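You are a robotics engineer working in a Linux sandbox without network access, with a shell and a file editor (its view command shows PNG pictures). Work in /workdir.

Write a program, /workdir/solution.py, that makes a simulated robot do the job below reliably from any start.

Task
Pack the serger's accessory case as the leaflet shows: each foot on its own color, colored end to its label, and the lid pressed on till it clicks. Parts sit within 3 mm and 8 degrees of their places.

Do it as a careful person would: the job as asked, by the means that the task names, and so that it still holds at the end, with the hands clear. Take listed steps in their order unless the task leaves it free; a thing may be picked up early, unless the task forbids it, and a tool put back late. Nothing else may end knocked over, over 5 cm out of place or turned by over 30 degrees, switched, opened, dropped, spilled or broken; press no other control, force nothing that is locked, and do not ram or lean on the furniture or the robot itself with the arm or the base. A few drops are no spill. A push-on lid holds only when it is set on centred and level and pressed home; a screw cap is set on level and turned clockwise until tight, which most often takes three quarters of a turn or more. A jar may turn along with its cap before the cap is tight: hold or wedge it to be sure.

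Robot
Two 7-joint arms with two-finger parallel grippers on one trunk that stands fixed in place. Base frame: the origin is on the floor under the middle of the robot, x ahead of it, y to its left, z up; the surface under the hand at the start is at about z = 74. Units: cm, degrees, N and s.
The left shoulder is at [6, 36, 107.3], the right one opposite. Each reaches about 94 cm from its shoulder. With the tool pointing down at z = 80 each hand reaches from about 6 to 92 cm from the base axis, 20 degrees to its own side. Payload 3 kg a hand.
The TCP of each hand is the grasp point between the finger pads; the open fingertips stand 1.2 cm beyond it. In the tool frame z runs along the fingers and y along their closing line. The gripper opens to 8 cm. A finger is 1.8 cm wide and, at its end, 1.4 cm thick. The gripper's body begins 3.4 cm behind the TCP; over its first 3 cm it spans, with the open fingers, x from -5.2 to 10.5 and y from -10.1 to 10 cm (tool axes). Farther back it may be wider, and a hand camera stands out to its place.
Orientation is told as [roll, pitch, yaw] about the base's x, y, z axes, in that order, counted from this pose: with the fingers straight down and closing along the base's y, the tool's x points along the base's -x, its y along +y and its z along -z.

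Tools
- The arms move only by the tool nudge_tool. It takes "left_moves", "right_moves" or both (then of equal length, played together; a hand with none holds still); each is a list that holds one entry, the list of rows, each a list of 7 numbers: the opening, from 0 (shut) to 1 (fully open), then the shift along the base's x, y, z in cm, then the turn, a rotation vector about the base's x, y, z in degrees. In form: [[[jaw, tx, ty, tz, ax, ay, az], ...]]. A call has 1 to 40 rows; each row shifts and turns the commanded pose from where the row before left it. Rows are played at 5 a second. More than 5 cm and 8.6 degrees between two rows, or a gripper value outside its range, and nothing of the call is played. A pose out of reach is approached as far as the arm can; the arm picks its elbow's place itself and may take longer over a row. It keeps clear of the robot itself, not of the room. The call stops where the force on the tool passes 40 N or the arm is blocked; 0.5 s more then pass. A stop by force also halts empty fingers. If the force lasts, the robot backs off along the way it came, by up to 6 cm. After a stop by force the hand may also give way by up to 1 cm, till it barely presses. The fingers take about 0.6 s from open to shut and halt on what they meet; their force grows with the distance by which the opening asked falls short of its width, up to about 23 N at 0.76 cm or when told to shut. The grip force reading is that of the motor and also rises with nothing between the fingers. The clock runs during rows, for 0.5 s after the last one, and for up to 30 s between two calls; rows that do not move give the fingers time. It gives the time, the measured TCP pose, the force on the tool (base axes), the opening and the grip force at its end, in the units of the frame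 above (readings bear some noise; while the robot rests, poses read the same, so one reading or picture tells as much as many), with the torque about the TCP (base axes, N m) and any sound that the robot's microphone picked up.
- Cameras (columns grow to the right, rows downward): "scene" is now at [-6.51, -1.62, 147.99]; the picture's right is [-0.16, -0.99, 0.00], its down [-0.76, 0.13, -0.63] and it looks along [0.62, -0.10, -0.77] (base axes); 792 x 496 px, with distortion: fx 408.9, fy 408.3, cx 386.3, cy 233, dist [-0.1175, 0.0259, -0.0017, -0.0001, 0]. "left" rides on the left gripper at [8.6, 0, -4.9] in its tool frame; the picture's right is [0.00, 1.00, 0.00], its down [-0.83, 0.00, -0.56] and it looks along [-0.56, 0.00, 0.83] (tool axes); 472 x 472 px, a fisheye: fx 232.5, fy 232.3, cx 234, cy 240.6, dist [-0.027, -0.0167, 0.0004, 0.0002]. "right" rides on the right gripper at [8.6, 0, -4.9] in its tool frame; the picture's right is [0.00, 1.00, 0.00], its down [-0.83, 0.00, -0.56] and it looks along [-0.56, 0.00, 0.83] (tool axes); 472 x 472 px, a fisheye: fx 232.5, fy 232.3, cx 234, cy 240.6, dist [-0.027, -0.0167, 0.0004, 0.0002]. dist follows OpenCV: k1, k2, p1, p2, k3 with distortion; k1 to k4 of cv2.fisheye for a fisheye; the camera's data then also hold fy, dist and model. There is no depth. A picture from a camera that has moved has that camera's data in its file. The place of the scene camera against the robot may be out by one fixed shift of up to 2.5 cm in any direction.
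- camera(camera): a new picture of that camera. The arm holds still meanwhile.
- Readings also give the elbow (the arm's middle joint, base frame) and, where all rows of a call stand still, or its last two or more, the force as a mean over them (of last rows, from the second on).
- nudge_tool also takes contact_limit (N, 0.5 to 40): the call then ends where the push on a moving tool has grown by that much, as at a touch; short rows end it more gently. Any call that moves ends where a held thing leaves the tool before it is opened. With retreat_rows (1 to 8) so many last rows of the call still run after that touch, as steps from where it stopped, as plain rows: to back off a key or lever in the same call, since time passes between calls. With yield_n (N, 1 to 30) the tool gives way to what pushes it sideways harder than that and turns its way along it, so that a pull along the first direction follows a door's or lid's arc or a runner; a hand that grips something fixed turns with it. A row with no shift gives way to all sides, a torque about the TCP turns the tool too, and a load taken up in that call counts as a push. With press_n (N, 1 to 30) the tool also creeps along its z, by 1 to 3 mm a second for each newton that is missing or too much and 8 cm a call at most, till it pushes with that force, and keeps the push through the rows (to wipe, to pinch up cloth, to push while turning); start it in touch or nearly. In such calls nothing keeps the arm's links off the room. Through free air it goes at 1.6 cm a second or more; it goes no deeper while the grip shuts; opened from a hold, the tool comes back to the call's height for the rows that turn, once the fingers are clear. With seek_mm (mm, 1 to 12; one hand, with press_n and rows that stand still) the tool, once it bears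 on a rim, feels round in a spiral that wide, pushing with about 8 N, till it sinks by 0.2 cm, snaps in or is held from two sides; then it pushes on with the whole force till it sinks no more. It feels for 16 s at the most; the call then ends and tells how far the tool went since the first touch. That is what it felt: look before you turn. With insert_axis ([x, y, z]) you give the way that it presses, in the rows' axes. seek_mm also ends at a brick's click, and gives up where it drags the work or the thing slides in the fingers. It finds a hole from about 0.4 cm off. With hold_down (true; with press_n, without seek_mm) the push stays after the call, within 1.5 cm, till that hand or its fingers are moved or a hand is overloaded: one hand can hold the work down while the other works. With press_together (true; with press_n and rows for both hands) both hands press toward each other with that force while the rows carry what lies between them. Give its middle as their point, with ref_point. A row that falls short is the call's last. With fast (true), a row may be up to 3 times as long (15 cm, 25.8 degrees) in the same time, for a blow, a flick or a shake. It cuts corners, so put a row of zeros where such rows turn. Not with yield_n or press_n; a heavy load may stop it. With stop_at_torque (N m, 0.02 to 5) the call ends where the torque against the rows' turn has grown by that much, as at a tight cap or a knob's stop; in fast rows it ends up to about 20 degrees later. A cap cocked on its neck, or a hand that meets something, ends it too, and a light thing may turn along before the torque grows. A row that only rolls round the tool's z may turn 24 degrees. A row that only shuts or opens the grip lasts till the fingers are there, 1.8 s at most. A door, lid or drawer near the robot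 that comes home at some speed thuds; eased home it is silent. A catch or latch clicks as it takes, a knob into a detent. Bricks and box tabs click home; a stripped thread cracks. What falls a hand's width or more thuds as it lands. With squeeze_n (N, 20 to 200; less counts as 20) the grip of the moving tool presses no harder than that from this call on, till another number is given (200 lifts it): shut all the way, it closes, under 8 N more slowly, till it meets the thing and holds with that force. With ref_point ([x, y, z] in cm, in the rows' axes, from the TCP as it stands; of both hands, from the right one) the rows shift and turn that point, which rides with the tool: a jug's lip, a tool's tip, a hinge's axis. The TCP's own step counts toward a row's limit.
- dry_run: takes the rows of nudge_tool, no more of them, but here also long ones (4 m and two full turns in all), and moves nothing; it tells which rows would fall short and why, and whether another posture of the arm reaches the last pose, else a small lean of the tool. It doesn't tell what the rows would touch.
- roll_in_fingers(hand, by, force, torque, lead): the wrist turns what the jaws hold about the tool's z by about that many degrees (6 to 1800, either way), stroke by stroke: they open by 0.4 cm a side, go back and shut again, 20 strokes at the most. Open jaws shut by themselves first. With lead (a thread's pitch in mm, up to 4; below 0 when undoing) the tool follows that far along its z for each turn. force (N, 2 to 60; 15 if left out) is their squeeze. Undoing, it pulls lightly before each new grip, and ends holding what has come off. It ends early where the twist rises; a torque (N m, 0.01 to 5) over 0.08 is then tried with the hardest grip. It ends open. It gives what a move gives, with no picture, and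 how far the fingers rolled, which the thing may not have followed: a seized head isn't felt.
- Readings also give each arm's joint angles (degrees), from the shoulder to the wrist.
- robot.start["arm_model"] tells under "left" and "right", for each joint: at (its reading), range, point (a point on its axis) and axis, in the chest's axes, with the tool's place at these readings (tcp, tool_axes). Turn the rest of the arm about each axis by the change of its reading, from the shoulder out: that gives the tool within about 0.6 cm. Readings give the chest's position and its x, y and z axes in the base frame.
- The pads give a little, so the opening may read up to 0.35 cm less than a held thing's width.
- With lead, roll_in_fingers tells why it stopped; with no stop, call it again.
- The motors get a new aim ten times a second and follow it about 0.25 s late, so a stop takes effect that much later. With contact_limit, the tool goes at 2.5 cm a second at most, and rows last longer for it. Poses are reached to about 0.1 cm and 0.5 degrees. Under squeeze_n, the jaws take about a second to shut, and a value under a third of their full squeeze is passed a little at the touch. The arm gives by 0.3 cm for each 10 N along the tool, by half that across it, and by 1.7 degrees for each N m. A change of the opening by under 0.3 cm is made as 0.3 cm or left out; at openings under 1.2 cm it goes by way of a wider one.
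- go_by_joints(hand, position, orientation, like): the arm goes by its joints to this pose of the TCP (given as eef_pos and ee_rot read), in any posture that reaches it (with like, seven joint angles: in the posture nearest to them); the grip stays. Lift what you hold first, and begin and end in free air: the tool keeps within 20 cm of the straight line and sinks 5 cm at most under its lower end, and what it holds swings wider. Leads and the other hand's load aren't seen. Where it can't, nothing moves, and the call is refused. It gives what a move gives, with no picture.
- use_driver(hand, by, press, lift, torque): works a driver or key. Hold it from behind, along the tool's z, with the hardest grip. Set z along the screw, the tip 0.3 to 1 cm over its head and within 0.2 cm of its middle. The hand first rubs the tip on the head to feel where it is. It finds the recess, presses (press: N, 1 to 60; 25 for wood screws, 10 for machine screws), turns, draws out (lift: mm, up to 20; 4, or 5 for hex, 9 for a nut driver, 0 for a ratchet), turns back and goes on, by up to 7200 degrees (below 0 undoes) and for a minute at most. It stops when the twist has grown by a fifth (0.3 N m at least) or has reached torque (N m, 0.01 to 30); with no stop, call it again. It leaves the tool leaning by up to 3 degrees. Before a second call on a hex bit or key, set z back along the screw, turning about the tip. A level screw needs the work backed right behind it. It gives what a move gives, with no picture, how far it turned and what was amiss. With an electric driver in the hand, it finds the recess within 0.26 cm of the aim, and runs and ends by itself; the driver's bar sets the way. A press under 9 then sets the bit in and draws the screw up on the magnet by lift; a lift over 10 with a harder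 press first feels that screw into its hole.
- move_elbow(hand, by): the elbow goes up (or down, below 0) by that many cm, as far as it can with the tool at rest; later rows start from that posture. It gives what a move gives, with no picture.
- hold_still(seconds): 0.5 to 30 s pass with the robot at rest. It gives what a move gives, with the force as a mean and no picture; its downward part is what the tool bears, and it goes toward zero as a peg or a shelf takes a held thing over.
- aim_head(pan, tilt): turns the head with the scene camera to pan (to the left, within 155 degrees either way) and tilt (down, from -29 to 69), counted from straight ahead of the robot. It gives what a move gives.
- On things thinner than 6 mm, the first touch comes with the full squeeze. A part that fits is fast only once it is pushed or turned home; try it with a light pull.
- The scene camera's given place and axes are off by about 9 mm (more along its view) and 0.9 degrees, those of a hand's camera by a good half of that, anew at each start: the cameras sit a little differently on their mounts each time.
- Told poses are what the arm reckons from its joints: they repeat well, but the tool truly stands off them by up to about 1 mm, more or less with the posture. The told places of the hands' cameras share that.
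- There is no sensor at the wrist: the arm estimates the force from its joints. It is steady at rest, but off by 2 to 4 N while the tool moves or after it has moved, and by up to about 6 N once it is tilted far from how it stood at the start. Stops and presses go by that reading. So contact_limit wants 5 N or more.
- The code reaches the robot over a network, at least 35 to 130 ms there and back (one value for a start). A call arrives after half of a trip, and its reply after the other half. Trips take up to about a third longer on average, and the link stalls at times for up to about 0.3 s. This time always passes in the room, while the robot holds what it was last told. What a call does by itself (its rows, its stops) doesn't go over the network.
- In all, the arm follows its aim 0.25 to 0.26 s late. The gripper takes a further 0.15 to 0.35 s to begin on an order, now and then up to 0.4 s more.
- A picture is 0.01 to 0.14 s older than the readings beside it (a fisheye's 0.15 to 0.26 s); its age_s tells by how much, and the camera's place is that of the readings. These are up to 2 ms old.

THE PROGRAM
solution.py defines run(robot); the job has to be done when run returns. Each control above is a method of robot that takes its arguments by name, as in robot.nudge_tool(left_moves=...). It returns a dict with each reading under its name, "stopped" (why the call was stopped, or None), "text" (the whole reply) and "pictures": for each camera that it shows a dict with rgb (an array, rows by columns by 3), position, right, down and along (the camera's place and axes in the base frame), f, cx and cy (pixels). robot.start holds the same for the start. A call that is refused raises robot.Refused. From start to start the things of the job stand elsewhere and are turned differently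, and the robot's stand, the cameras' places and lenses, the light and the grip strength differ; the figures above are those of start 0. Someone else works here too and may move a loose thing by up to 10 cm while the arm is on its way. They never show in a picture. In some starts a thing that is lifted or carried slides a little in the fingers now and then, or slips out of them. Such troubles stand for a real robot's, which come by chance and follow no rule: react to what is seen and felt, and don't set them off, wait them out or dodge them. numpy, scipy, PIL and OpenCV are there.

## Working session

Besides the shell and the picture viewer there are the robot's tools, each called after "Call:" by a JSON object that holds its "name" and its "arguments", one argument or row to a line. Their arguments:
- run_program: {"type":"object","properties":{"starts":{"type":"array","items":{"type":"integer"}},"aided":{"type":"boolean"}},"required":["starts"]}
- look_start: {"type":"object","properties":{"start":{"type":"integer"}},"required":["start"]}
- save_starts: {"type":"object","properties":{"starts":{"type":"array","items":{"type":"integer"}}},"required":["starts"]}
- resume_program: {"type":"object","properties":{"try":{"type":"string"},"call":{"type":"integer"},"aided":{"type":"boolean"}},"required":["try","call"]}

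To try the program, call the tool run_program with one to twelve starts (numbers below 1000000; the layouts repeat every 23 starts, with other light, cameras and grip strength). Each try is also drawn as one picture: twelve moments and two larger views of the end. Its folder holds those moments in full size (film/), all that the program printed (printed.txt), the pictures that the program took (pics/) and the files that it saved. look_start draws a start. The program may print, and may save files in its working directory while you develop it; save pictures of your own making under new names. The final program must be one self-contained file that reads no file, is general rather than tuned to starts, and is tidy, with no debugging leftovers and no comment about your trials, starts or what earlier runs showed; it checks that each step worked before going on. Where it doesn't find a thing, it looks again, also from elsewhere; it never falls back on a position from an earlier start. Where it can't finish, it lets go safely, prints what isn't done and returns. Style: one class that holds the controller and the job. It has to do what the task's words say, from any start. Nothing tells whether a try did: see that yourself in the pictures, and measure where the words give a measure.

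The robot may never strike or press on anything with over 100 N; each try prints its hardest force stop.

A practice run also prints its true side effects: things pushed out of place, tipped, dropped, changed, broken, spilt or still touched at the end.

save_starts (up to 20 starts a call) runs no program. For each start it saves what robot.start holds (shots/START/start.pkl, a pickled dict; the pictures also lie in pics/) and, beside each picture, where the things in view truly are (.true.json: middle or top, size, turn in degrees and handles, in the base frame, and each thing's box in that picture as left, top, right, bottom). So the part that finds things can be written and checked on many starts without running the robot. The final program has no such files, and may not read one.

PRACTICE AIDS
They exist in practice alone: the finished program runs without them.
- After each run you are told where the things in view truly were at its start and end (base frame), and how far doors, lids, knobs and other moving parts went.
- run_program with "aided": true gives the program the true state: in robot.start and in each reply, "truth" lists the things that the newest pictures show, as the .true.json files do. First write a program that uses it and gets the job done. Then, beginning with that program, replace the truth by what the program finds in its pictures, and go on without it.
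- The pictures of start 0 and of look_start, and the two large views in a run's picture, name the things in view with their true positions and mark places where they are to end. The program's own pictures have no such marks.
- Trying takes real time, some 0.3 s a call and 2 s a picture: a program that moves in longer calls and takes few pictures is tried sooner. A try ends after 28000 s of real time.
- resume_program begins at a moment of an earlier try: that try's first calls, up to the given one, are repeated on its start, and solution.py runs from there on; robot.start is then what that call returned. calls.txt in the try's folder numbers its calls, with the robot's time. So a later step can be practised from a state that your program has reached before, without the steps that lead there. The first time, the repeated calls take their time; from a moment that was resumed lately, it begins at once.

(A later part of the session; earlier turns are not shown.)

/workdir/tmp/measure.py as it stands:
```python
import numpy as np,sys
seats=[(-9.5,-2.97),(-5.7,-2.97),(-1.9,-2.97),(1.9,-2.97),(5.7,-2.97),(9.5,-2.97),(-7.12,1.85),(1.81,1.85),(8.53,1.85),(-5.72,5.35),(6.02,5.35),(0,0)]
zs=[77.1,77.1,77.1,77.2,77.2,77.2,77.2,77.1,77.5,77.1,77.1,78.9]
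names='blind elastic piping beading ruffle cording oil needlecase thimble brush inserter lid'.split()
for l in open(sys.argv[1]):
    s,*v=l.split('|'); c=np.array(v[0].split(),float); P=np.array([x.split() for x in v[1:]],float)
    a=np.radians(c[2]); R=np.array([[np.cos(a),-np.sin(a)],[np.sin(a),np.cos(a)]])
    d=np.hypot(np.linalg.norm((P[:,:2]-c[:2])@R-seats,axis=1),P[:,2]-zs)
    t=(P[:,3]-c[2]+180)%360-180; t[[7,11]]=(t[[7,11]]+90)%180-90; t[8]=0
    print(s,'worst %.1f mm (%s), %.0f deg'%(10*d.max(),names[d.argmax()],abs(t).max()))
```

View /workdir/runs/060_start1039/film.png

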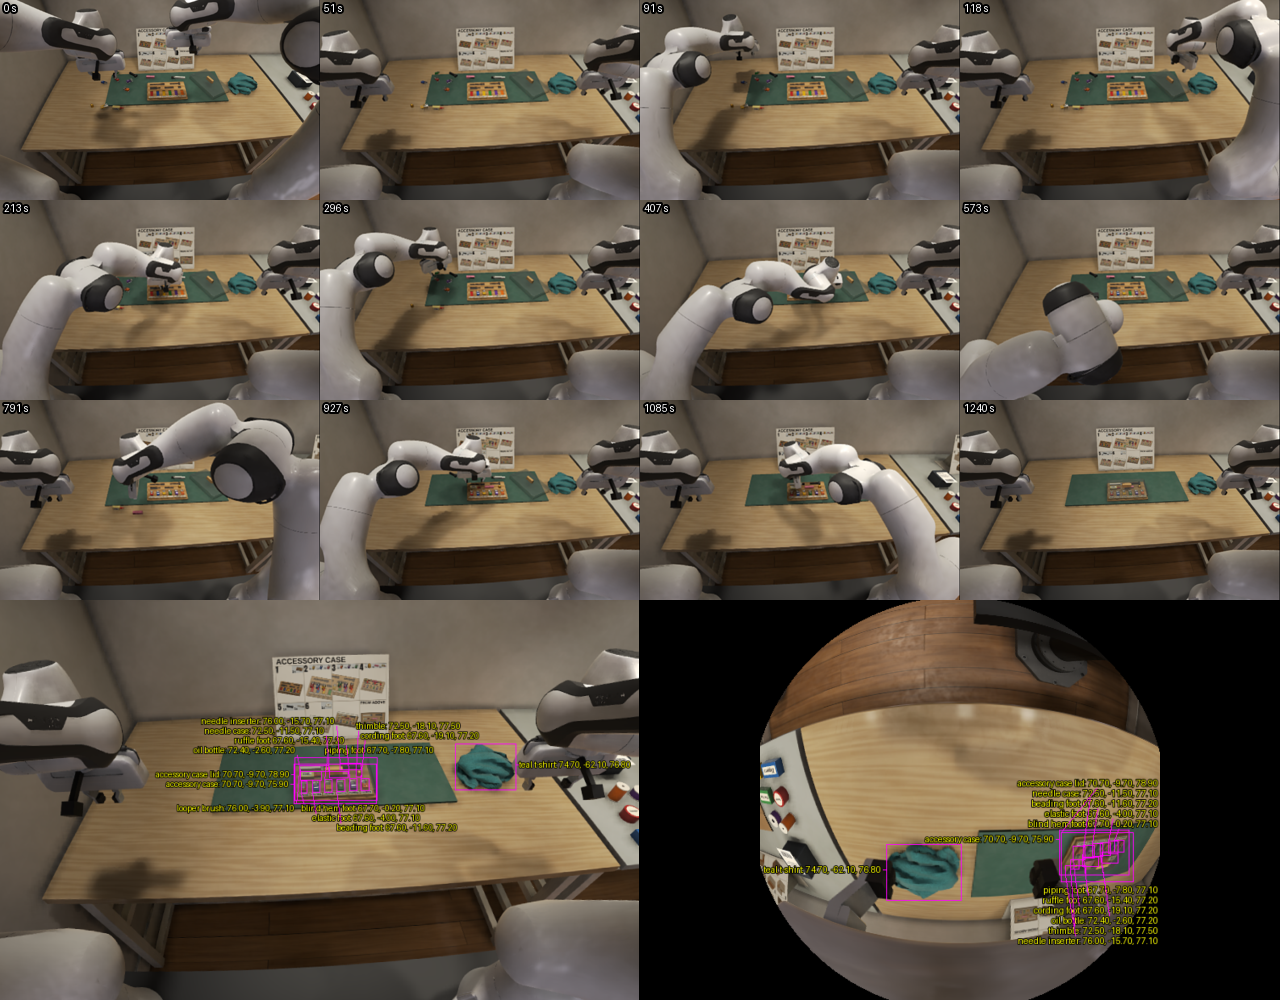

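Call:
{"name": "run_program", "arguments": {
  "starts": [1047,1048,1049,1050,1051,1052,1053,1054,1055,1056,1057]
}}

```text
start 1047: the program ran to its end; ended at 1395 s after 741 calls; force stops 0; side effects: none; picture: runs/061_start1047/film.png
truly, at the start (base frame, cm): accessory case middle [70.3, 3.6, 75.9], turned 88.0 degrees; blind hem foot middle [61.7, 44.2, 74.7], turned -10.0 degrees; elastic foot middle [62.7, 21.4, 75.6], turned 124.0 degrees; piping foot middle [86.0, 38.0, 75.6], turned -13.0 degrees; beading foot middle [58.2, 30.7, 74.8], turned 98.0 degrees; ruffle foot middle [92.9, 35.9, 75.3], turned 46.0 degrees; cording foot middle [71.4, 44.6, 74.8], turned -62.0 degrees; oil bottle middle [73.5, 33.5, 75.7], turned 134.0 degrees; needle case middle [86.6, 10.0, 75.6], turned 27.0 degrees; thimble middle [57.5, 6.7, 75.1], turned -175.0 degrees; looper brush middle [93.1, 22.2, 74.7], turned 82.0 degrees; needle inserter middle [81.9, 31.7, 75.6], turned 87.0 degrees; accessory case lid middle [79.3, -27.9, 77.7], turned 81.0 degrees; accessory board middle [76.2, 1.0, 74.4], turned -90.0 degrees
truly, at the end (base frame, cm): accessory case middle [70.4, 3.7, 75.9], turned 88.0 degrees; blind hem foot middle [73.0, -5.9, 77.1], turned 89.0 degrees; elastic foot middle [73.2, -2.1, 77.1], turned 89.0 degrees; piping foot middle [73.3, 1.6, 77.1], turned 88.0 degrees; beading foot middle [73.5, 5.4, 77.2], turned 88.0 degrees; ruffle foot middle [73.5, 9.3, 77.2], turned 88.0 degrees; cording foot middle [73.6, 13.0, 77.2], turned 88.0 degrees; oil bottle middle [68.3, -3.4, 77.2], turned 88.0 degrees; needle case middle [68.7, 5.5, 77.1], turned -92.0 degrees; thimble middle [68.8, 12.2, 77.5], turned -7.0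 degrees; looper brush middle [64.9, -1.9, 77.1], turned 88.0 degrees; needle inserter middle [65.3, 9.9, 77.1], turned 88.0 degrees; accessory case lid middle [70.4, 3.7, 78.9], turned 88.0 degrees; teal t-shirt middle [74.7, -52.1, 76.8], its own corners (two of the hem, then the upper outer ends) [[68.4, -50.3, 74.2], [71.3, -59.0, 74.2], [74.3, -61.7, 74.1], [70.3, -43.8, 74.1]], the middle of its top edge [84.7, -54.2, 74.2], 20% lying open
The case is packed and shut.

start 1048: the program ran to its end; ended at 923 s after 543 calls; force stops 0; side effects: none; picture: runs/061_start1048/film.png
truly, at the start (base frame, cm): accessory case middle [66.0, 1.0, 75.9], turned -90.0 degrees; blind hem foot middle [82.8, 18.8, 75.6], turned -138.0 degrees; elastic foot middle [63.9, 44.7, 74.7], turned -88.0 degrees; piping foot middle [77.5, 19.9, 75.6], turned -164.0 degrees; beading foot middle [54.3, 29.2, 74.9], turned 175.0 degrees; ruffle foot middle [80.3, 40.6, 75.3], turned -142.0 degrees; cording foot middle [68.9, 19.1, 75.7], turned 79.0 degrees; oil bottle middle [66.0, 31.2, 75.7], turned -130.0 degrees; needle case middle [80.7, 11.0, 75.6], turned -95.0 degrees; thimble middle [69.7, 37.2, 76.0], turned -101.0 degrees; looper brush middle [84.8, 8.6, 75.6], turned 100.0 degrees; needle inserter middle [81.0, 32.1, 75.6], turned 44.0 degrees; accessory case lid middle [65.3, -28.6, 77.7], turned -159.0 degrees; accessory board middle [71.2, 1.0, 74.4], turned -90.0 degrees
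truly, at the end (base frame, cm): accessory case middle [66.0, 1.1, 75.9], turned -90.0 degrees; blind hem foot middle [63.0, 10.6, 77.1], turned -89.0 degrees; elastic foot middle [63.0, 6.8, 77.1], turned -90.0 degrees; piping foot middle [63.0, 3.0, 77.1], turned -90.0 degrees; beading foot middle [62.9, -0.8, 77.2], turned -91.0 degrees; ruffle foot middle [62.9, -4.6, 77.2], turned -90.0 degrees; cording foot middle [62.8, -8.4, 77.2], turned -91.0 degrees; oil bottle middle [67.9, 8.2, 77.2], turned -90.0 degrees; needle case middle [67.7, -0.8, 77.1], turned -91.0 degrees; thimble middle [67.8, -7.4, 77.5], turned 154.0 degrees; looper brush middle [71.2, 6.8, 77.1], turned -90.0 degrees; needle inserter middle [71.3, -5.0, 77.1], turned -90.0 degrees; accessory case lid middle [66.0, 1.1, 78.9], turned -90.0 degrees; teal t-shirt middle [69.7, -52.1, 76.8], its own corners (two of the hem, then the upper outer ends) [[63.4, -50.3, 74.2], [66.3, -59.0, 74.2], [69.3, -61.7, 74.1], [65.3, -43.9, 74.1]], the middle of its top edge [79.7, -54.2, 74.2], 20% lying open
The case is packed and shut.

start 1049: the program ran to its end; ended at 932 s after 489 calls; force stops 0; side effects: none; picture: runs/061_start1049/film.png
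truly, at the start (base frame, cm): accessory case middle [61.0, 6.0, 75.9], turned -90.0 degrees; blind hem foot middle [72.9, 35.5, 75.6], turned -94.0 degrees; elastic foot middle [45.7, 33.9, 74.7], turned 139.0 degrees; piping foot middle [54.0, 31.5, 75.6], turned -77.0 degrees; beading foot middle [69.4, 22.9, 75.7], turned -93.0 degrees; ruffle foot middle [34.7, 34.8, 74.8], turned -100.0 degrees; cording foot middle [52.0, 47.5, 74.8], turned 176.0 degrees; oil bottle middle [85.1, 34.6, 74.8], turned 84.0 degrees; needle case middle [73.2, 9.3, 75.6], turned 1.0 degrees; thimble middle [90.5, 27.6, 75.1], turned -92.0 degrees; looper brush middle [76.6, -7.4, 75.6], turned 53.0 degrees; needle inserter middle [58.6, 38.4, 75.6], turned -103.0 degrees; accessory case lid middle [66.2, -20.5, 77.7], turned 0.0 degrees; accessory board middle [66.2, 6.0, 74.4], turned -90.0 degrees
truly, at the end (base frame, cm): accessory case middle [60.9, 6.1, 75.9], turned -89.0 degrees; blind hem foot middle [57.8, 15.6, 77.1], turned -89.0 degrees; elastic foot middle [57.9, 11.7, 77.1], turned -90.0 degrees; piping foot middle [57.9, 8.0, 77.1], turned -89.0 degrees; beading foot middle [57.9, 4.2, 77.2], turned -89.0 degrees; ruffle foot middle [57.9, 0.4, 77.2], turned -89.0 degrees; cording foot middle [58.0, -3.4, 77.2], turned -90.0 degrees; oil bottle middle [62.7, 13.3, 77.2], turned -89.0 degrees; needle case middle [62.8, 4.3, 77.1], turned -90.0 degrees; thimble middle [62.9, -2.4, 77.5], turned 58.0 degrees; looper brush middle [66.2, 11.9, 77.1], turned -89.0 degrees; needle inserter middle [66.3, 0.1, 77.1], turned -89.0 degrees; accessory case lid middle [60.9, 6.1, 78.9], turned 91.0 degrees; teal t-shirt middle [64.7, -47.1, 76.8], its own corners (two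 of the hem, then the upper outer ends) [[58.4, -45.3, 74.2], [61.3, -54.0, 74.2], [64.3, -56.7, 74.1], [60.3, -38.8, 74.1]], the middle of its top edge [74.7, -49.2, 74.2], 20% lying open
The case is packed and shut.

start 1050: the program ran to its end; ended at 922 s after 513 calls; force stops 0; side effects: none; picture: runs/061_start1050/film.png
truly, at the start (base frame, cm): accessory case middle [60.8, 5.5, 75.9], turned -92.0 degrees; blind hem foot middle [57.1, 33.1, 75.6], turned -165.0 degrees; elastic foot middle [51.2, 31.9, 75.4], turned -30.0 degrees; piping foot middle [86.9, 28.4, 74.7], turned 162.0 degrees; beading foot middle [78.6, 20.4, 75.7], turned -89.0 degrees; ruffle foot middle [89.3, 35.9, 74.8], turned 19.0 degrees; cording foot middle [50.2, 42.0, 75.3], turned -130.0 degrees; oil bottle middle [74.2, 41.3, 75.7], turned 74.0 degrees; needle case middle [75.8, 15.1, 75.6], turned -97.0 degrees; thimble middle [52.0, 22.5, 76.0], turned -137.0 degrees; looper brush middle [76.6, -6.8, 75.6], turned -66.0 degrees; needle inserter middle [65.1, 41.4, 75.6], turned 60.0 degrees; accessory case lid middle [65.3, -21.2, 77.7], turned -2.0 degrees; accessory board middle [66.0, 5.3, 74.4], turned -92.0 degrees; teal t-shirt middle [64.7, -47.1, 76.8], its own corners (two of the hem, then the upper outer ends) [[58.4, -45.3, 74.2], [61.3, -54.0, 74.2], [64.3, -56.7, 74.1], [60.3, -38.8, 74.1]], the middle of its top edge [74.7, -49.2, 74.2], 20% lying open; accessory case leaflet middle [93.8, 1.2, 87.3], turned -88.0 degrees
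truly, at the end (base frame, cm): accessory case middle [60.8, 5.4, 75.9], turned -92.0 degrees; blind hem foot middle [58.0, 15.0, 77.1], turned -91.0 degrees; elastic foot middle [58.0, 11.2, 77.1], turned -91.0 degrees; piping foot middle [57.9, 7.4, 77.1], turned -91.0 degrees; beading foot middle [57.7, 3.6, 77.2], turned -91.0 degrees; ruffle foot middle [57.6, -0.2, 77.2], turned -92.0 degrees; cording foot middle [57.5, -4.0, 77.2], turned -91.0 degrees; oil bottle middle [62.8, 12.5, 77.2], turned -91.0 degrees; needle case middle [62.6, 3.6, 77.1], turned -92.0 degrees; thimble middle [62.4, -3.2, 77.5], turned -154.0 degrees; looper brush middle [66.2, 11.0, 77.1], turned -92.0 degrees; needle inserter middle [65.9, -0.8, 77.1], turned -92.0 degrees; accessory case lid middle [60.8, 5.4, 78.9], turned 89.0 degrees; teal t-shirt middle [64.7, -47.1, 76.8], its own corners (two of the hem, then the upper outer ends) [[58.4, -45.3, 74.2], [61.3, -54.0, 74.2], [64.3, -56.7, 74.1], [60.3, -38.8, 74.1]], the middle of its top edge [74.7, -49.2, 74.2], 20% lying open
The case is packed and shut.

start 1051: the program ran to its end; ended at 863 s after 493 calls; force stops 0; side effects: none; picture: runs/061_start1051/film.png
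truly, at the start (base frame, cm): accessory case middle [61.6, -9.1, 75.9], turned -80.0 degrees; blind hem foot middle [82.5, 10.9, 75.2], turned -69.0 degrees; elastic foot middle [56.1, 27.2, 75.6], turned 27.0 degrees; piping foot middle [82.5, 17.9, 75.2], turned 154.0 degrees; beading foot middle [47.9, 30.5, 74.8], turned 29.0 degrees; ruffle foot middle [41.9, 22.9, 74.8], turned -63.0 degrees; cording foot middle [70.2, 16.4, 75.7], turned -96.0 degrees; oil bottle middle [71.6, 29.6, 75.2], turned 177.0 degrees; needle case middle [75.6, 0.4, 75.6], turned -95.0 degrees; thimble middle [62.2, 15.0, 76.0], turned 137.0 degrees; looper brush middle [78.7, -11.7, 75.6], turned -92.0 degrees; needle inserter middle [65.8, 22.6, 75.6], turned -130.0 degrees; accessory case lid middle [66.2, -36.2, 77.7], turned 0.0 degrees; accessory board middle [66.1, -9.7, 74.4], turned -90.0 degrees; accessory case leaflet middle [94.3, -13.8, 87.3], turned -88.0 degrees
truly, at the end (base frame, cm): accessory case middle [61.6, -9.1, 75.9], turned -80.0 degrees; blind hem foot middle [57.1, -0.2, 77.1], turned -81.0 degrees; elastic foot middle [57.8, -3.9, 77.1], turned -81.0 degrees; piping foot middle [58.4, -7.6, 77.1], turned -81.0 degrees; beading foot middle [58.9, -11.4, 77.2], turned -81.0 degrees; ruffle foot middle [59.6, -15.2, 77.2], turned -80.0 degrees; cording foot middle [60.3, -18.9, 77.2], turned -80.0 degrees; oil bottle middle [62.2, -1.7, 77.2], turned -81.0 degrees; needle case middle [63.7, -10.5, 77.1], turned -81.0 degrees; thimble middle [64.9, -17.2, 77.5], turned -18.0 degrees; looper brush middle [65.9, -2.5, 77.1], turned -81.0 degrees; needle inserter middle [67.9, -14.1, 77.1], turned -81.0 degrees; accessory case lid middle [61.6, -9.1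, 78.9], turned 99.0 degrees; teal t-shirt middle [64.7, -62.1, 76.8], its own corners (two of the hem, then the upper outer ends) [[58.4, -60.3, 74.2], [61.3, -69.0, 74.2], [64.3, -71.7, 74.1], [60.3, -53.9, 74.1]], the middle of its top edge [74.7, -64.2, 74.2], 20% lying open
The case is packed and shut.

start 1052: the program ran to its end; ended at 903 s after 497 calls; force stops 0; side effects: none; picture: runs/061_start1052/film.png
truly, at the start (base frame, cm): accessory case middle [66.0, 1.0, 75.9], turned -90.0 degrees; blind hem foot middle [60.3, 30.3, 75.6], turned 128.0 degrees; elastic foot middle [79.9, 40.0, 75.3], turned 55.0 degrees; piping foot middle [94.1, 28.5, 74.7], turned -164.0 degrees; beading foot middle [73.5, 19.4, 75.7], turned 3.0 degrees; ruffle foot middle [50.5, 33.1, 74.8], turned 103.0 degrees; cording foot middle [67.2, 15.8, 75.7], turned -89.0 degrees; oil bottle middle [79.2, 29.5, 75.7], turned 34.0 degrees; needle case middle [79.9, 9.1, 75.6], turned -144.0 degrees; thimble middle [65.4, 25.0, 76.0], turned 34.0 degrees; looper brush middle [81.2, -3.0, 75.6], turned -86.0 degrees; needle inserter middle [68.4, 41.8, 75.2], turned 95.0 degrees; accessory case lid middle [68.9, -24.5, 77.7], turned -176.0 degrees; accessory board middle [71.2, 1.0, 74.4], turned -90.0 degrees; teal t-shirt middle [69.7, -52.1, 76.8], its own corners (two of the hem, then the upper outer ends) [[63.4, -50.3, 74.2], [66.3, -59.0, 74.2], [69.3, -61.7, 74.1], [65.3, -43.8, 74.1]], the middle of its top edge [79.7, -54.2, 74.2], 20% lying open
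truly, at the end (base frame, cm): accessory case middle [66.0, 1.0, 75.9], turned -90.0 degrees; blind hem foot middle [63.0, 10.5, 77.1], turned -90.0 degrees; elastic foot middle [63.0, 6.7, 77.1], turned -90.0 degrees; piping foot middle [63.0, 2.9, 77.1], turned -89.0 degrees; beading foot middle [63.1, -0.9, 77.2], turned -90.0 degrees; ruffle foot middle [63.0, -4.7, 77.2], turned -90.0 degrees; cording foot middle [63.1, -8.5, 77.2], turned -90.0 degrees; oil bottle middle [67.9, 8.2, 77.2], turned -90.0 degrees; needle case middle [67.8, -0.7, 77.1], turned 90.0 degrees; thimble middle [67.9, -7.4, 77.5], turned -149.0 degrees; looper brush middle [71.3, 6.7, 77.1], turned -90.0 degrees; needle inserter middle [71.4, -4.9, 77.1], turned -90.0 degrees; accessory case lid middle [66.0, 1.0, 78.9], turned -90.0 degrees; teal t-shirt middle [69.7, -52.1, 76.8], its own corners (two of the hem, then the upper outer ends) [[63.4, -50.3, 74.2], [66.3, -59.0, 74.2], [69.3, -61.7, 74.1], [65.3, -43.8, 74.1]], the middle of its top edge [79.7, -54.2, 74.2], 20% lying open
The case is packed and shut.

start 1053: the program ran to its end; ended at 987 s after 544 calls; force stops 0; side effects: none; picture: runs/061_start1053/film.png
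truly, at the start (base frame, cm): accessory case middle [66.0, 6.0, 75.9], turned -90.0 degrees; blind hem foot middle [94.0, 35.6, 74.7], turned -72.0 degrees; elastic foot middle [56.8, 35.9, 75.6], turned -152.0 degrees; piping foot middle [67.7, 22.7, 75.6], turned 177.0 degrees; beading foot middle [75.5, 33.5, 75.7], turned -132.0 degrees; ruffle foot middle [53.8, 51.0, 74.8], turned 9.0 degrees; cording foot middle [79.4, 22.5, 75.7], turned -67.0 degrees; oil bottle middle [65.6, 46.4, 75.2], turned 41.0 degrees; needle case middle [80.7, 16.0, 75.6], turned -95.0 degrees; thimble middle [80.8, 35.6, 76.0], turned -78.0 degrees; looper brush middle [76.9, -15.3, 75.6], turned 90.0 degrees; needle inserter middle [91.3, 25.9, 74.7], turned 83.0 degrees; accessory case lid middle [65.3, -21.8, 77.7], turned 81.0 degrees; accessory board middle [71.2, 6.0, 74.4], turned -90.0 degrees; teal t-shirt middle [69.7, -47.1, 76.8], its own corners (two of the hem, then the upper outer ends) [[63.4, -45.3, 74.2], [66.3, -54.0, 74.2], [69.3, -56.7, 74.1], [65.3, -38.8, 74.1]], the middle of its top edge [79.7, -49.2, 74.2], 20% lying open; accessory case leaflet middle [98.8, -3.1, 87.3], turned -91.0 degrees
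truly, at the end (base frame, cm): accessory case middle [66.0, 6.0, 75.9], turned -90.0 degrees; blind hem foot middle [63.1, 15.5, 77.1], turned -90.0 degrees; elastic foot middle [63.0, 11.7, 77.1], turned -89.0 degrees; piping foot middle [63.0, 7.9, 77.1], turned -90.0 degrees; beading foot middle [63.0, 4.1, 77.2], turned -90.0 degrees; ruffle foot middle [63.1, 0.3, 77.2], turned -90.0 degrees; cording foot middle [63.1, -3.5, 77.2], turned -90.0 degrees; oil bottle middle [67.9, 13.2, 77.2], turned -90.0 degrees; needle case middle [67.9, 4.2, 77.1], turned -89.0 degrees; thimble middle [67.8, -2.5, 77.5], turned 96.0 degrees; looper brush middle [71.4, 11.7, 77.1], turned -90.0 degrees; needle inserter middle [71.4, 0.0, 77.1], turned -90.0 degrees; accessory case lid middle [66.0, 6.0, 78.9], turned 90.0 degrees; teal t-shirt middle [69.7, -47.1, 76.8], its own corners (two of the hem, then the upper outer ends) [[63.4, -45.3, 74.2], [66.3, -54.0, 74.2], [69.3, -56.7, 74.1], [65.3, -38.8, 74.1]], the middle of its top edge [79.7, -49.2, 74.2], 20% lying open
The case is packed and shut.

start 1054: the program ran to its end; ended at 804 s after 468 calls; force stops 0; side effects: none; picture: runs/061_start1054/film.png
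truly, at the start (base frame, cm): accessory case middle [61.0, 6.0, 75.9], turned -90.0 degrees; blind hem foot middle [49.1, 30.8, 74.9], turned 35.0 degrees; elastic foot middle [62.0, 49.8, 74.7], turned 169.0 degrees; piping foot middle [45.2, 13.8, 74.7], turned 141.0 degrees; beading foot middle [80.3, 21.7, 75.7], turned -67.0 degrees; ruffle foot middle [67.9, 43.3, 75.7], turned 46.0 degrees; cording foot middle [72.4, 24.4, 75.7], turned -44.0 degrees; oil bottle middle [81.8, 39.8, 75.7], turned -15.0 degrees; needle case middle [73.8, 11.3, 75.6], turned 4.0 degrees; thimble middle [62.1, 40.0, 76.0], turned -113.0 degrees; looper brush middle [74.3, -5.8, 75.6], turned -57.0 degrees; needle inserter middle [81.3, 30.3, 75.6], turned -165.0 degrees; accessory case lid middle [69.2, -21.2, 77.7], turned 4.0 degrees; accessory board middle [66.2, 6.0, 74.4], turned -90.0 degrees; teal t-shirt middle [64.7, -47.1, 76.8], its own corners (two of the hem, then the upper outer ends) [[58.4, -45.3, 74.2], [61.3, -54.0, 74.2], [64.3, -56.7, 74.1], [60.3, -38.8, 74.1]], the middle of its top edge [74.7, -49.2, 74.2], 20% lying open
truly, at the end (base frame, cm): accessory case middle [61.0, 6.0, 75.9], turned -90.0 degrees; blind hem foot middle [58.0, 15.5, 77.1], turned -90.0 degrees; elastic foot middle [58.0, 11.7, 77.1], turned -91.0 degrees; piping foot middle [58.0, 8.0, 77.1], turned -91.0 degrees; beading foot middle [58.0, 4.1, 77.2], turned -90.0 degrees; ruffle foot middle [58.0, 0.3, 77.2], turned -90.0 degrees; cording foot middle [58.1, -3.4, 77.2], turned -89.0 degrees; oil bottle middle [62.9, 13.1, 77.2], turned -90.0 degrees; needle case middle [62.9, 4.3, 77.1], turned -90.0 degrees; thimble middle [62.8, -2.5, 77.5], turned 54.0 degrees;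 looper brush middle [66.3, 11.8, 77.1], turned -90.0 degrees; needle inserter middle [66.4, 0.1, 77.1], turned -90.0 degrees; accessory case lid middle [61.0, 6.0, 78.9], turned 90.0 degrees; teal t-shirt middle [64.7, -47.1, 76.8], its own corners (two of the hem, then the upper outer ends) [[58.4, -45.3, 74.2], [61.3, -54.0, 74.2], [64.3, -56.7, 74.1], [60.3, -38.8, 74.1]], the middle of its top edge [74.7, -49.2, 74.2], 20% lying open
The case is packed and shut.

start 1055: the program ran to its end; ended at 929 s after 497 calls; force stops 0; side effects: none; picture: runs/061_start1055/film.png
truly, at the start (base frame, cm): accessory case middle [61.0, 6.0, 75.9], turned -90.0 degrees; blind hem foot middle [71.0, -0.2, 75.6], turned -2.0 degrees; elastic foot middle [63.5, 44.9, 75.3], turned 53.0 degrees; piping foot middle [52.2, 30.2, 75.6], turned -160.0 degrees; beading foot middle [79.9, 46.2, 74.8], turned -71.0 degrees; ruffle foot middle [80.0, 22.5, 75.7], turned 26.0 degrees; cording foot middle [39.7, 11.9, 74.8], turned 149.0 degrees; oil bottle middle [88.4, 23.2, 74.8], turned 38.0 degrees; needle case middle [73.1, 11.6, 75.6], turned -92.0 degrees; thimble middle [80.3, 9.6, 76.0], turned -22.0 degrees; looper brush middle [76.9, -17.4, 75.6], turned 93.0 degrees; needle inserter middle [83.9, 39.8, 75.2], turned 17.0 degrees; accessory case lid middle [62.1, -22.1, 77.7], turned 83.0 degrees; accessory board middle [66.2, 6.0, 74.4], turned -90.0 degrees
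truly, at the end (base frame, cm): accessory case middle [61.0, 6.0, 75.9], turned -90.0 degrees; blind hem foot middle [58.0, 15.5, 77.1], turned -90.0 degrees; elastic foot middle [58.1, 11.7, 77.1], turned -90.0 degrees; piping foot middle [58.1, 7.9, 77.1], turned -90.0 degrees; beading foot middle [58.0, 4.1, 77.2], turned -90.0 degrees; ruffle foot middle [58.1, 0.3, 77.2], turned -90.0 degrees; cording foot middle [58.1, -3.5, 77.2], turned -90.0 degrees; oil bottle middle [62.8, 13.2, 77.2], turned -89.0 degrees; needle case middle [62.9, 4.3, 77.1], turned -90.0 degrees; thimble middle [62.9, -2.5, 77.5], turned 172.0 degrees; looper brush middle [66.4, 11.7, 77.1], turned -90.0 degrees; needle inserter middle [66.3, 0.1, 77.1], turned -90.0 degrees; accessory case lid middle [61.0, 6.0, 78.9], turned 90.0 degrees; teal t-shirt middle [64.7, -47.1, 76.8], its own corners (two of the hem, then the upper outer ends) [[58.4, -45.3, 74.2], [61.3, -54.0, 74.2], [64.3, -56.7, 74.1], [60.3, -38.9, 74.1]], the middle of its top edge [74.7, -49.2, 74.2], 20% lying open
The case is packed and shut.

start 1056: the program ran to its end; ended at 883 s after 480 calls; force stops 0; side effects: none; picture: runs/061_start1056/film.png
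truly, at the start (base frame, cm): accessory case middle [62.2, -11.5, 75.9], turned -90.0 degrees; blind hem foot middle [65.9, 5.7, 75.6], turned 174.0 degrees; elastic foot middle [50.5, 7.5, 75.2], turned 105.0 degrees; piping foot middle [81.3, 11.5, 75.6], turned 14.0 degrees; beading foot middle [60.3, 17.4, 75.7], turned 144.0 degrees; ruffle foot middle [77.0, 0.5, 75.7], turned -48.0 degrees; cording foot middle [62.3, 27.7, 75.4], turned 1.0 degrees; oil bottle middle [52.5, 20.8, 75.7], turned -123.0 degrees; needle case middle [74.2, -9.5, 75.6], turned -145.0 degrees; thimble middle [78.3, -22.8, 76.0], turned -158.0 degrees; looper brush middle [76.0, -33.6, 75.6], turned -101.0 degrees; needle inserter middle [79.6, 24.7, 75.6], turned -109.0 degrees; accessory case lid middle [58.2, -39.7, 77.7], turned -17.0 degrees; accessory board middle [67.4, -11.5, 74.4], turned -90.0 degrees
truly, at the end (base frame, cm): accessory case middle [62.2, -11.5, 75.9], turned -90.0 degrees; blind hem foot middle [59.2, -1.9, 77.1], turned -90.0 degrees; elastic foot middle [59.2, -5.8, 77.1], turned -90.0 degrees; piping foot middle [59.2, -9.5, 77.1], turned -90.0 degrees; beading foot middle [59.1, -13.3, 77.2], turned -90.0 degrees; ruffle foot middle [59.1, -17.2, 77.2], turned -90.0 degrees; cording foot middle [59.2, -21.0, 77.2], turned -91.0 degrees; oil bottle middle [64.0, -4.3, 77.2], turned -91.0 degrees; needle case middle [64.0, -13.3, 77.1], turned -90.0 degrees; thimble middle [64.0, -19.9, 77.5], turned 176.0 degrees; looper brush middle [67.5, -5.7, 77.1], turned -90.0 degrees; needle inserter middle [67.5, -17.5, 77.1], turned -90.0 degrees; accessory case lid middle [62.2, -11.5, 78.9], turned 90.0 degrees; teal t-shirt middle [64.7, -67.1,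 76.8], its own corners (two of the hem, then the upper outer ends) [[58.4, -65.3, 74.2], [61.3, -74.0, 74.2], [64.3, -76.7, 74.1], [60.3, -58.8, 74.1]], the middle of its top edge [74.7, -69.2, 74.2], 20% lying open
The case is packed and shut.

start 1057: the program ran to its end; ended at 815 s after 459 calls; force stops 0; side effects: none; picture: runs/061_start1057/film.png
truly, at the start (base frame, cm): accessory case middle [61.0, 6.0, 75.9], turned -90.0 degrees; blind hem foot middle [87.9, 28.7, 74.7], turned 135.0 degrees; elastic foot middle [44.7, 10.4, 74.7], turned -156.0 degrees; piping foot middle [67.2, 39.9, 75.6], turned -78.0 degrees; beading foot middle [49.9, 38.7, 75.3], turned -74.0 degrees; ruffle foot middle [76.1, 38.5, 75.7], turned 173.0 degrees; cording foot middle [79.8, 29.7, 75.7], turned -20.0 degrees; oil bottle middle [45.1, 32.7, 74.8], turned -161.0 degrees; needle case middle [75.7, 16.0, 75.6], turned -95.0 degrees; thimble middle [79.7, 0.6, 76.0], turned -41.0 degrees; looper brush middle [78.2, -7.2, 75.6], turned 51.0 degrees; needle inserter middle [62.4, 45.8, 75.2], turned 34.0 degrees; accessory case lid middle [52.1, -21.9, 77.5], turned 88.0 degrees; accessory board middle [66.2, 6.0, 74.4], turned -90.0 degrees; accessory case leaflet middle [94.0, 1.8, 87.3], turned -90.0 degrees; teal t-shirt middle [64.7, -47.1, 76.8], its own corners (two of the hem, then the upper outer ends) [[58.4, -45.3, 74.2], [61.3, -54.0, 74.2], [64.3, -56.7, 74.1], [60.3, -38.9, 74.1]], the middle of its top edge [74.7, -49.2, 74.2], 20% lying open
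truly, at the end (base frame, cm): accessory case middle [61.0, 6.0, 75.9], turned -90.0 degrees; blind hem foot middle [57.9, 15.5, 77.1], turned -90.0 degrees; elastic foot middle [57.9, 11.7, 77.1], turned -89.0 degrees; piping foot middle [58.0, 7.9, 77.1], turned -90.0 degrees; beading foot middle [58.0, 4.1, 77.2], turned -90.0 degrees; ruffle foot middle [58.0, 0.4, 77.2], turned -90.0 degrees; cording foot middle [58.0, -3.4, 77.2], turned -90.0 degrees; oil bottle middle [62.8, 13.2, 77.2], turned -90.0 degrees; needle case middle [62.8, 4.2, 77.1], turned -90.0 degrees; thimble middle [62.8, -2.5, 77.5], turned 160.0 degrees; looper brush middle [66.3, 11.7, 77.1], turned -90.0 degrees; needle inserter middle [66.3, 0.0, 77.1], turned -89.0 degrees; accessory case lid middle [61.0, 6.0, 78.9], turned 90.0 degrees; teal t-shirt middle [64.7, -47.1, 76.8], its own corners (two of the hem, then the upper outer ends) [[58.4, -45.3, 74.2], [61.3, -54.0, 74.2], [64.3, -56.7, 74.1], [60.3, -38.9, 74.1]], the middle of its top edge [74.7, -49.2, 74.2], 20% lying open
The case is packed and shut.
```

```bash
cd /workdir && cat > tmp/e061.txt <<'EOF'
1047|70.4 3.7 88|73.0 -5.9 77.1 89|73.2 -2.1 77.1 89|73.3 1.6 77.1 88|73.5 5.4 77.2 88|73.5 9.3 77.2 88|73.6 13.0 77.2 88|68.3 -3.4 77.2 88|68.7 5.5 77.1 -92|68.8 12.2 77.5 -7|64.9 -1.9 77.1 88|65.3 9.9 77.1 88|70.4 3.7 78.9 88
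1048|66.0 1.1 -90|63.0 10.6 77.1 -89|63.0 6.8 77.1 -90|63.0 3.0 77.1 -90|62.9 -0.8 77.2 -91|62.9 -4.6 77.2 -90|62.8 -8.4 77.2 -91|67.9 8.2 77.2 -90|67.7 -0.8 77.1 -91|67.8 -7.4 77.5 154|71.2 6.8 77.1 -90|71.3 -5.0 77.1 -90|66.0 1.1 78.9 -90
1049|60.9 6.1 -89|57.8 15.6 77.1 -89|57.9 11.7 77.1 -90|57.9 8.0 77.1 -89|57.9 4.2 77.2 -89|57.9 0.4 77.2 -89|58.0 -3.4 77.2 -90|62.7 13.3 77.2 -89|62.8 4.3 77.1 -90|62.9 -2.4 77.5 58|66.2 11.9 77.1 -89|66.3 0.1 77.1 -89|60.9 6.1 78.9 91
1050|60.8 5.4 -92|58.0 15.0 77.1 -91|58.0 11.2 77.1 -91|57.9 7.4 77.1 -91|57.7 3.6 77.2 -91|57.6 -0.2 77.2 -92|57.5 -4.0 77.2 -91|62.8 12.5 77.2 -91|62.6 3.6 77.1 -92|62.4 -3.2 77.5 -154|66.2 11.0 77.1 -92|65.9 -0.8 77.1 -92|60.8 5.4 78.9 89
1051|61.6 -9.1 -80|57.1 -0.2 77.1 -81|57.8 -3.9 77.1 -81|58.4 -7.6 77.1 -81|58.9 -11.4 77.2 -81|59.6 -15.2 77.2 -80|60.3 -18.9 77.2 -80|62.2 -1.7 77.2 -81|63.7 -10.5 77.1 -81|64.9 -17.2 77.5 -18|65.9 -2.5 77.1 -81|67.9 -14.1 77.1 -81|61.6 -9.1 78.9 99
1052|66.0 1.0 -90|63.0 10.5 77.1 -90|63.0 6.7 77.1 -90|63.0 2.9 77.1 -89|63.1 -0.9 77.2 -90|63.0 -4.7 77.2 -90|63.1 -8.5 77.2 -90|67.9 8.2 77.2 -90|67.8 -0.7 77.1 90|67.9 -7.4 77.5 -149|71.3 6.7 77.1 -90|71.4 -4.9 77.1 -90|66.0 1.0 78.9 -90
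1053|66.0 6.0 -90|63.1 15.5 77.1 -90|63.0 11.7 77.1 -89|63.0 7.9 77.1 -90|63.0 4.1 77.2 -90|63.1 0.3 77.2 -90|63.1 -3.5 77.2 -90|67.9 13.2 77.2 -90|67.9 4.2 77.1 -89|67.8 -2.5 77.5 96|71.4 11.7 77.1 -90|71.4 0.0 77.1 -90|66.0 6.0 78.9 90
1054|61.0 6.0 -90|58.0 15.5 77.1 -90|58.0 11.7 77.1 -91|58.0 8.0 77.1 -91|58.0 4.1 77.2 -90|58.0 0.3 77.2 -90|58.1 -3.4 77.2 -89|62.9 13.1 77.2 -90|62.9 4.3 77.1 -90|62.8 -2.5 77.5 54|66.3 11.8 77.1 -90|66.4 0.1 77.1 -90|61.0 6.0 78.9 90
1055|61.0 6.0 -90|58.0 15.5 77.1 -90|58.1 11.7 77.1 -90|58.1 7.9 77.1 -90|58.0 4.1 77.2 -90|58.1 0.3 77.2 -90|58.1 -3.5 77.2 -90|62.8 13.2 77.2 -89|62.9 4.3 77.1 -90|62.9 -2.5 77.5 172|66.4 11.7 77.1 -90|66.3 0.1 77.1 -90|61.0 6.0 78.9 90
1056|62.2 -11.5 -90|59.2 -1.9 77.1 -90|59.2 -5.8 77.1 -90|59.2 -9.5 77.1 -90|59.1 -13.3 77.2 -90|59.1 -17.2 77.2 -90|59.2 -21.0 77.2 -91|64.0 -4.3 77.2 -91|64.0 -13.3 77.1 -90|64.0 -19.9 77.5 176|67.5 -5.7 77.1 -90|67.5 -17.5 77.1 -90|62.2 -11.5 78.9 90
1057|61.0 6.0 -90|57.9 15.5 77.1 -90|57.9 11.7 77.1 -89|58.0 7.9 77.1 -90|58.0 4.1 77.2 -90|58.0 0.4 77.2 -90|58.0 -3.4 77.2 -90|62.8 13.2 77.2 -90|62.8 4.2 77.1 -90|62.8 -2.5 77.5 160|66.3 11.7 77.1 -90|66.3 0.0 77.1 -89|61.0 6.0 78.9 90
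EOF
python3 tmp/measure.py tmp/e061.txt; md5sum solution.py tmp/final_v3.py runs/061_start1057/solution.py runs/060_start1035/solution.py
python3 - <<'EOF'
import cv2,glob,numpy as np
ims=[]
for s in range(1046,1058):
    f=sorted(glob.glob(f'/workdir/runs/06[01]_start{s}/film/*.png'))[-1]
    im=cv2.imread(f); im=cv2.resize(im,(426,266),interpolation=cv2.INTER_AREA); cv2.putText(im,str(s),(4,258),0,.6,(0,255,255),2); ims.append(im)
cv2.imwrite('/workdir/tmp/ends.png',np.vstack([np.hstack(ims[i:i+3]) for i in range(0,12,3)]))
EOF
```

```text
1047 worst 1.3 mm (cording), 1 deg
1048 worst 2.3 mm (cording), 1 deg
1049 worst 1.4 mm (ruffle), 1 deg
1050 worst 1.6 mm (blind), 1 deg
1051 worst 1.5 mm (piping), 1 deg
1052 worst 1.4 mm (thimble), 1 deg
1053 worst 0.9 mm (oil), 1 deg
1054 worst 1.3 mm (inserter), 1 deg
1055 worst 1.3 mm (inserter), 1 deg
1056 worst 1.6 mm (beading), 1 deg
1057 worst 1.3 mm (blind), 1 deg
64f264983d5418b2eff733b2b4dedecf  solution.py
64f264983d5418b2eff733b2b4dedecf  tmp/final_v3.py
64f264983d5418b2eff733b2b4dedecf  runs/061_start1057/solution.py
64f264983d5418b2eff733b2b4dedecf  runs/060_start1035/solution.py
```

View /workdir/tmp/ends.png

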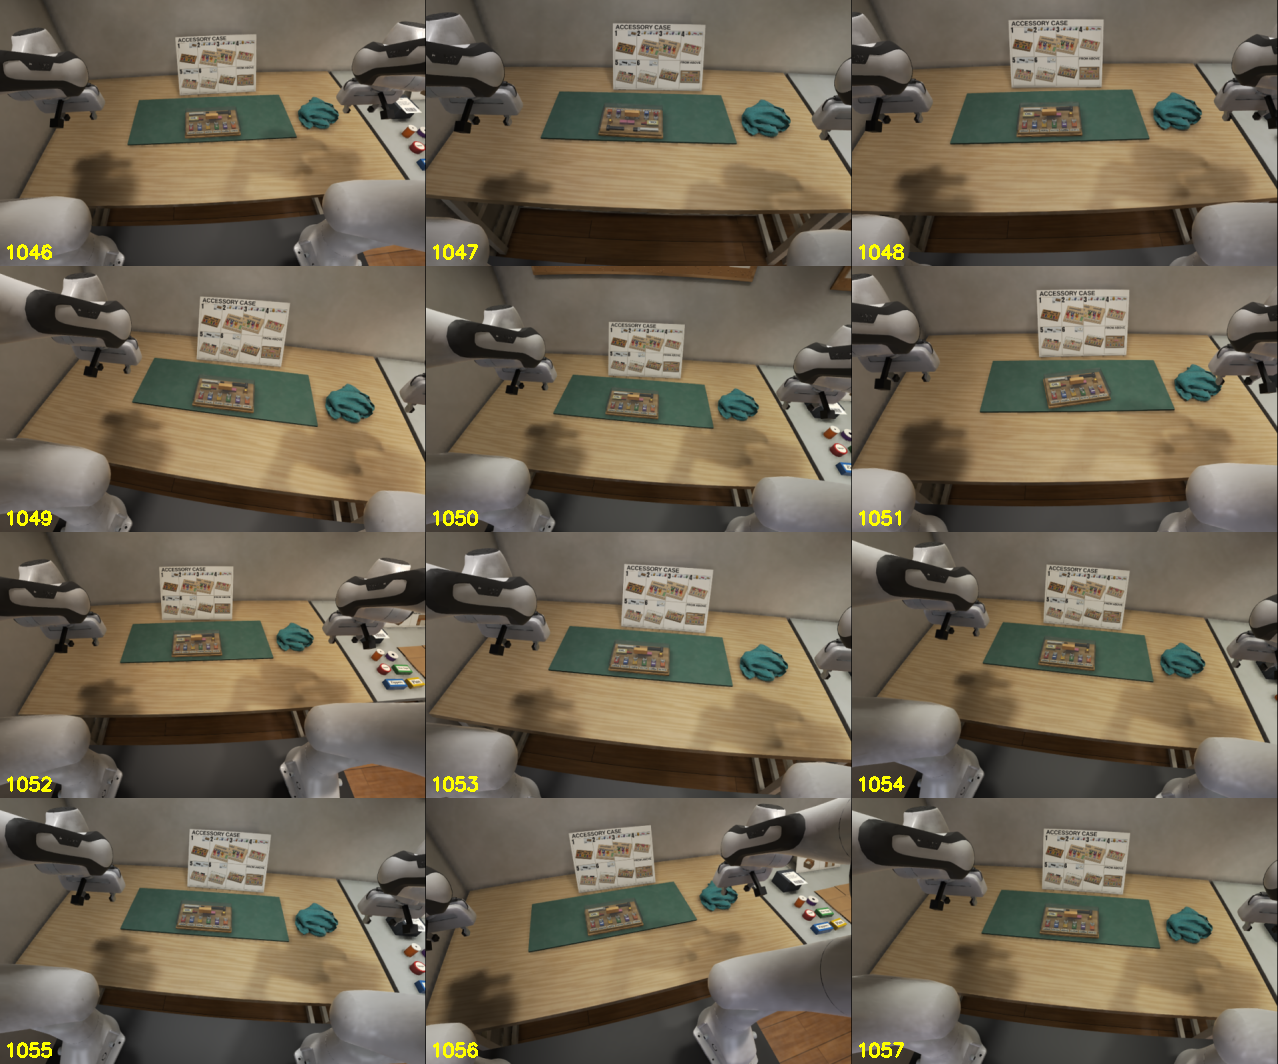

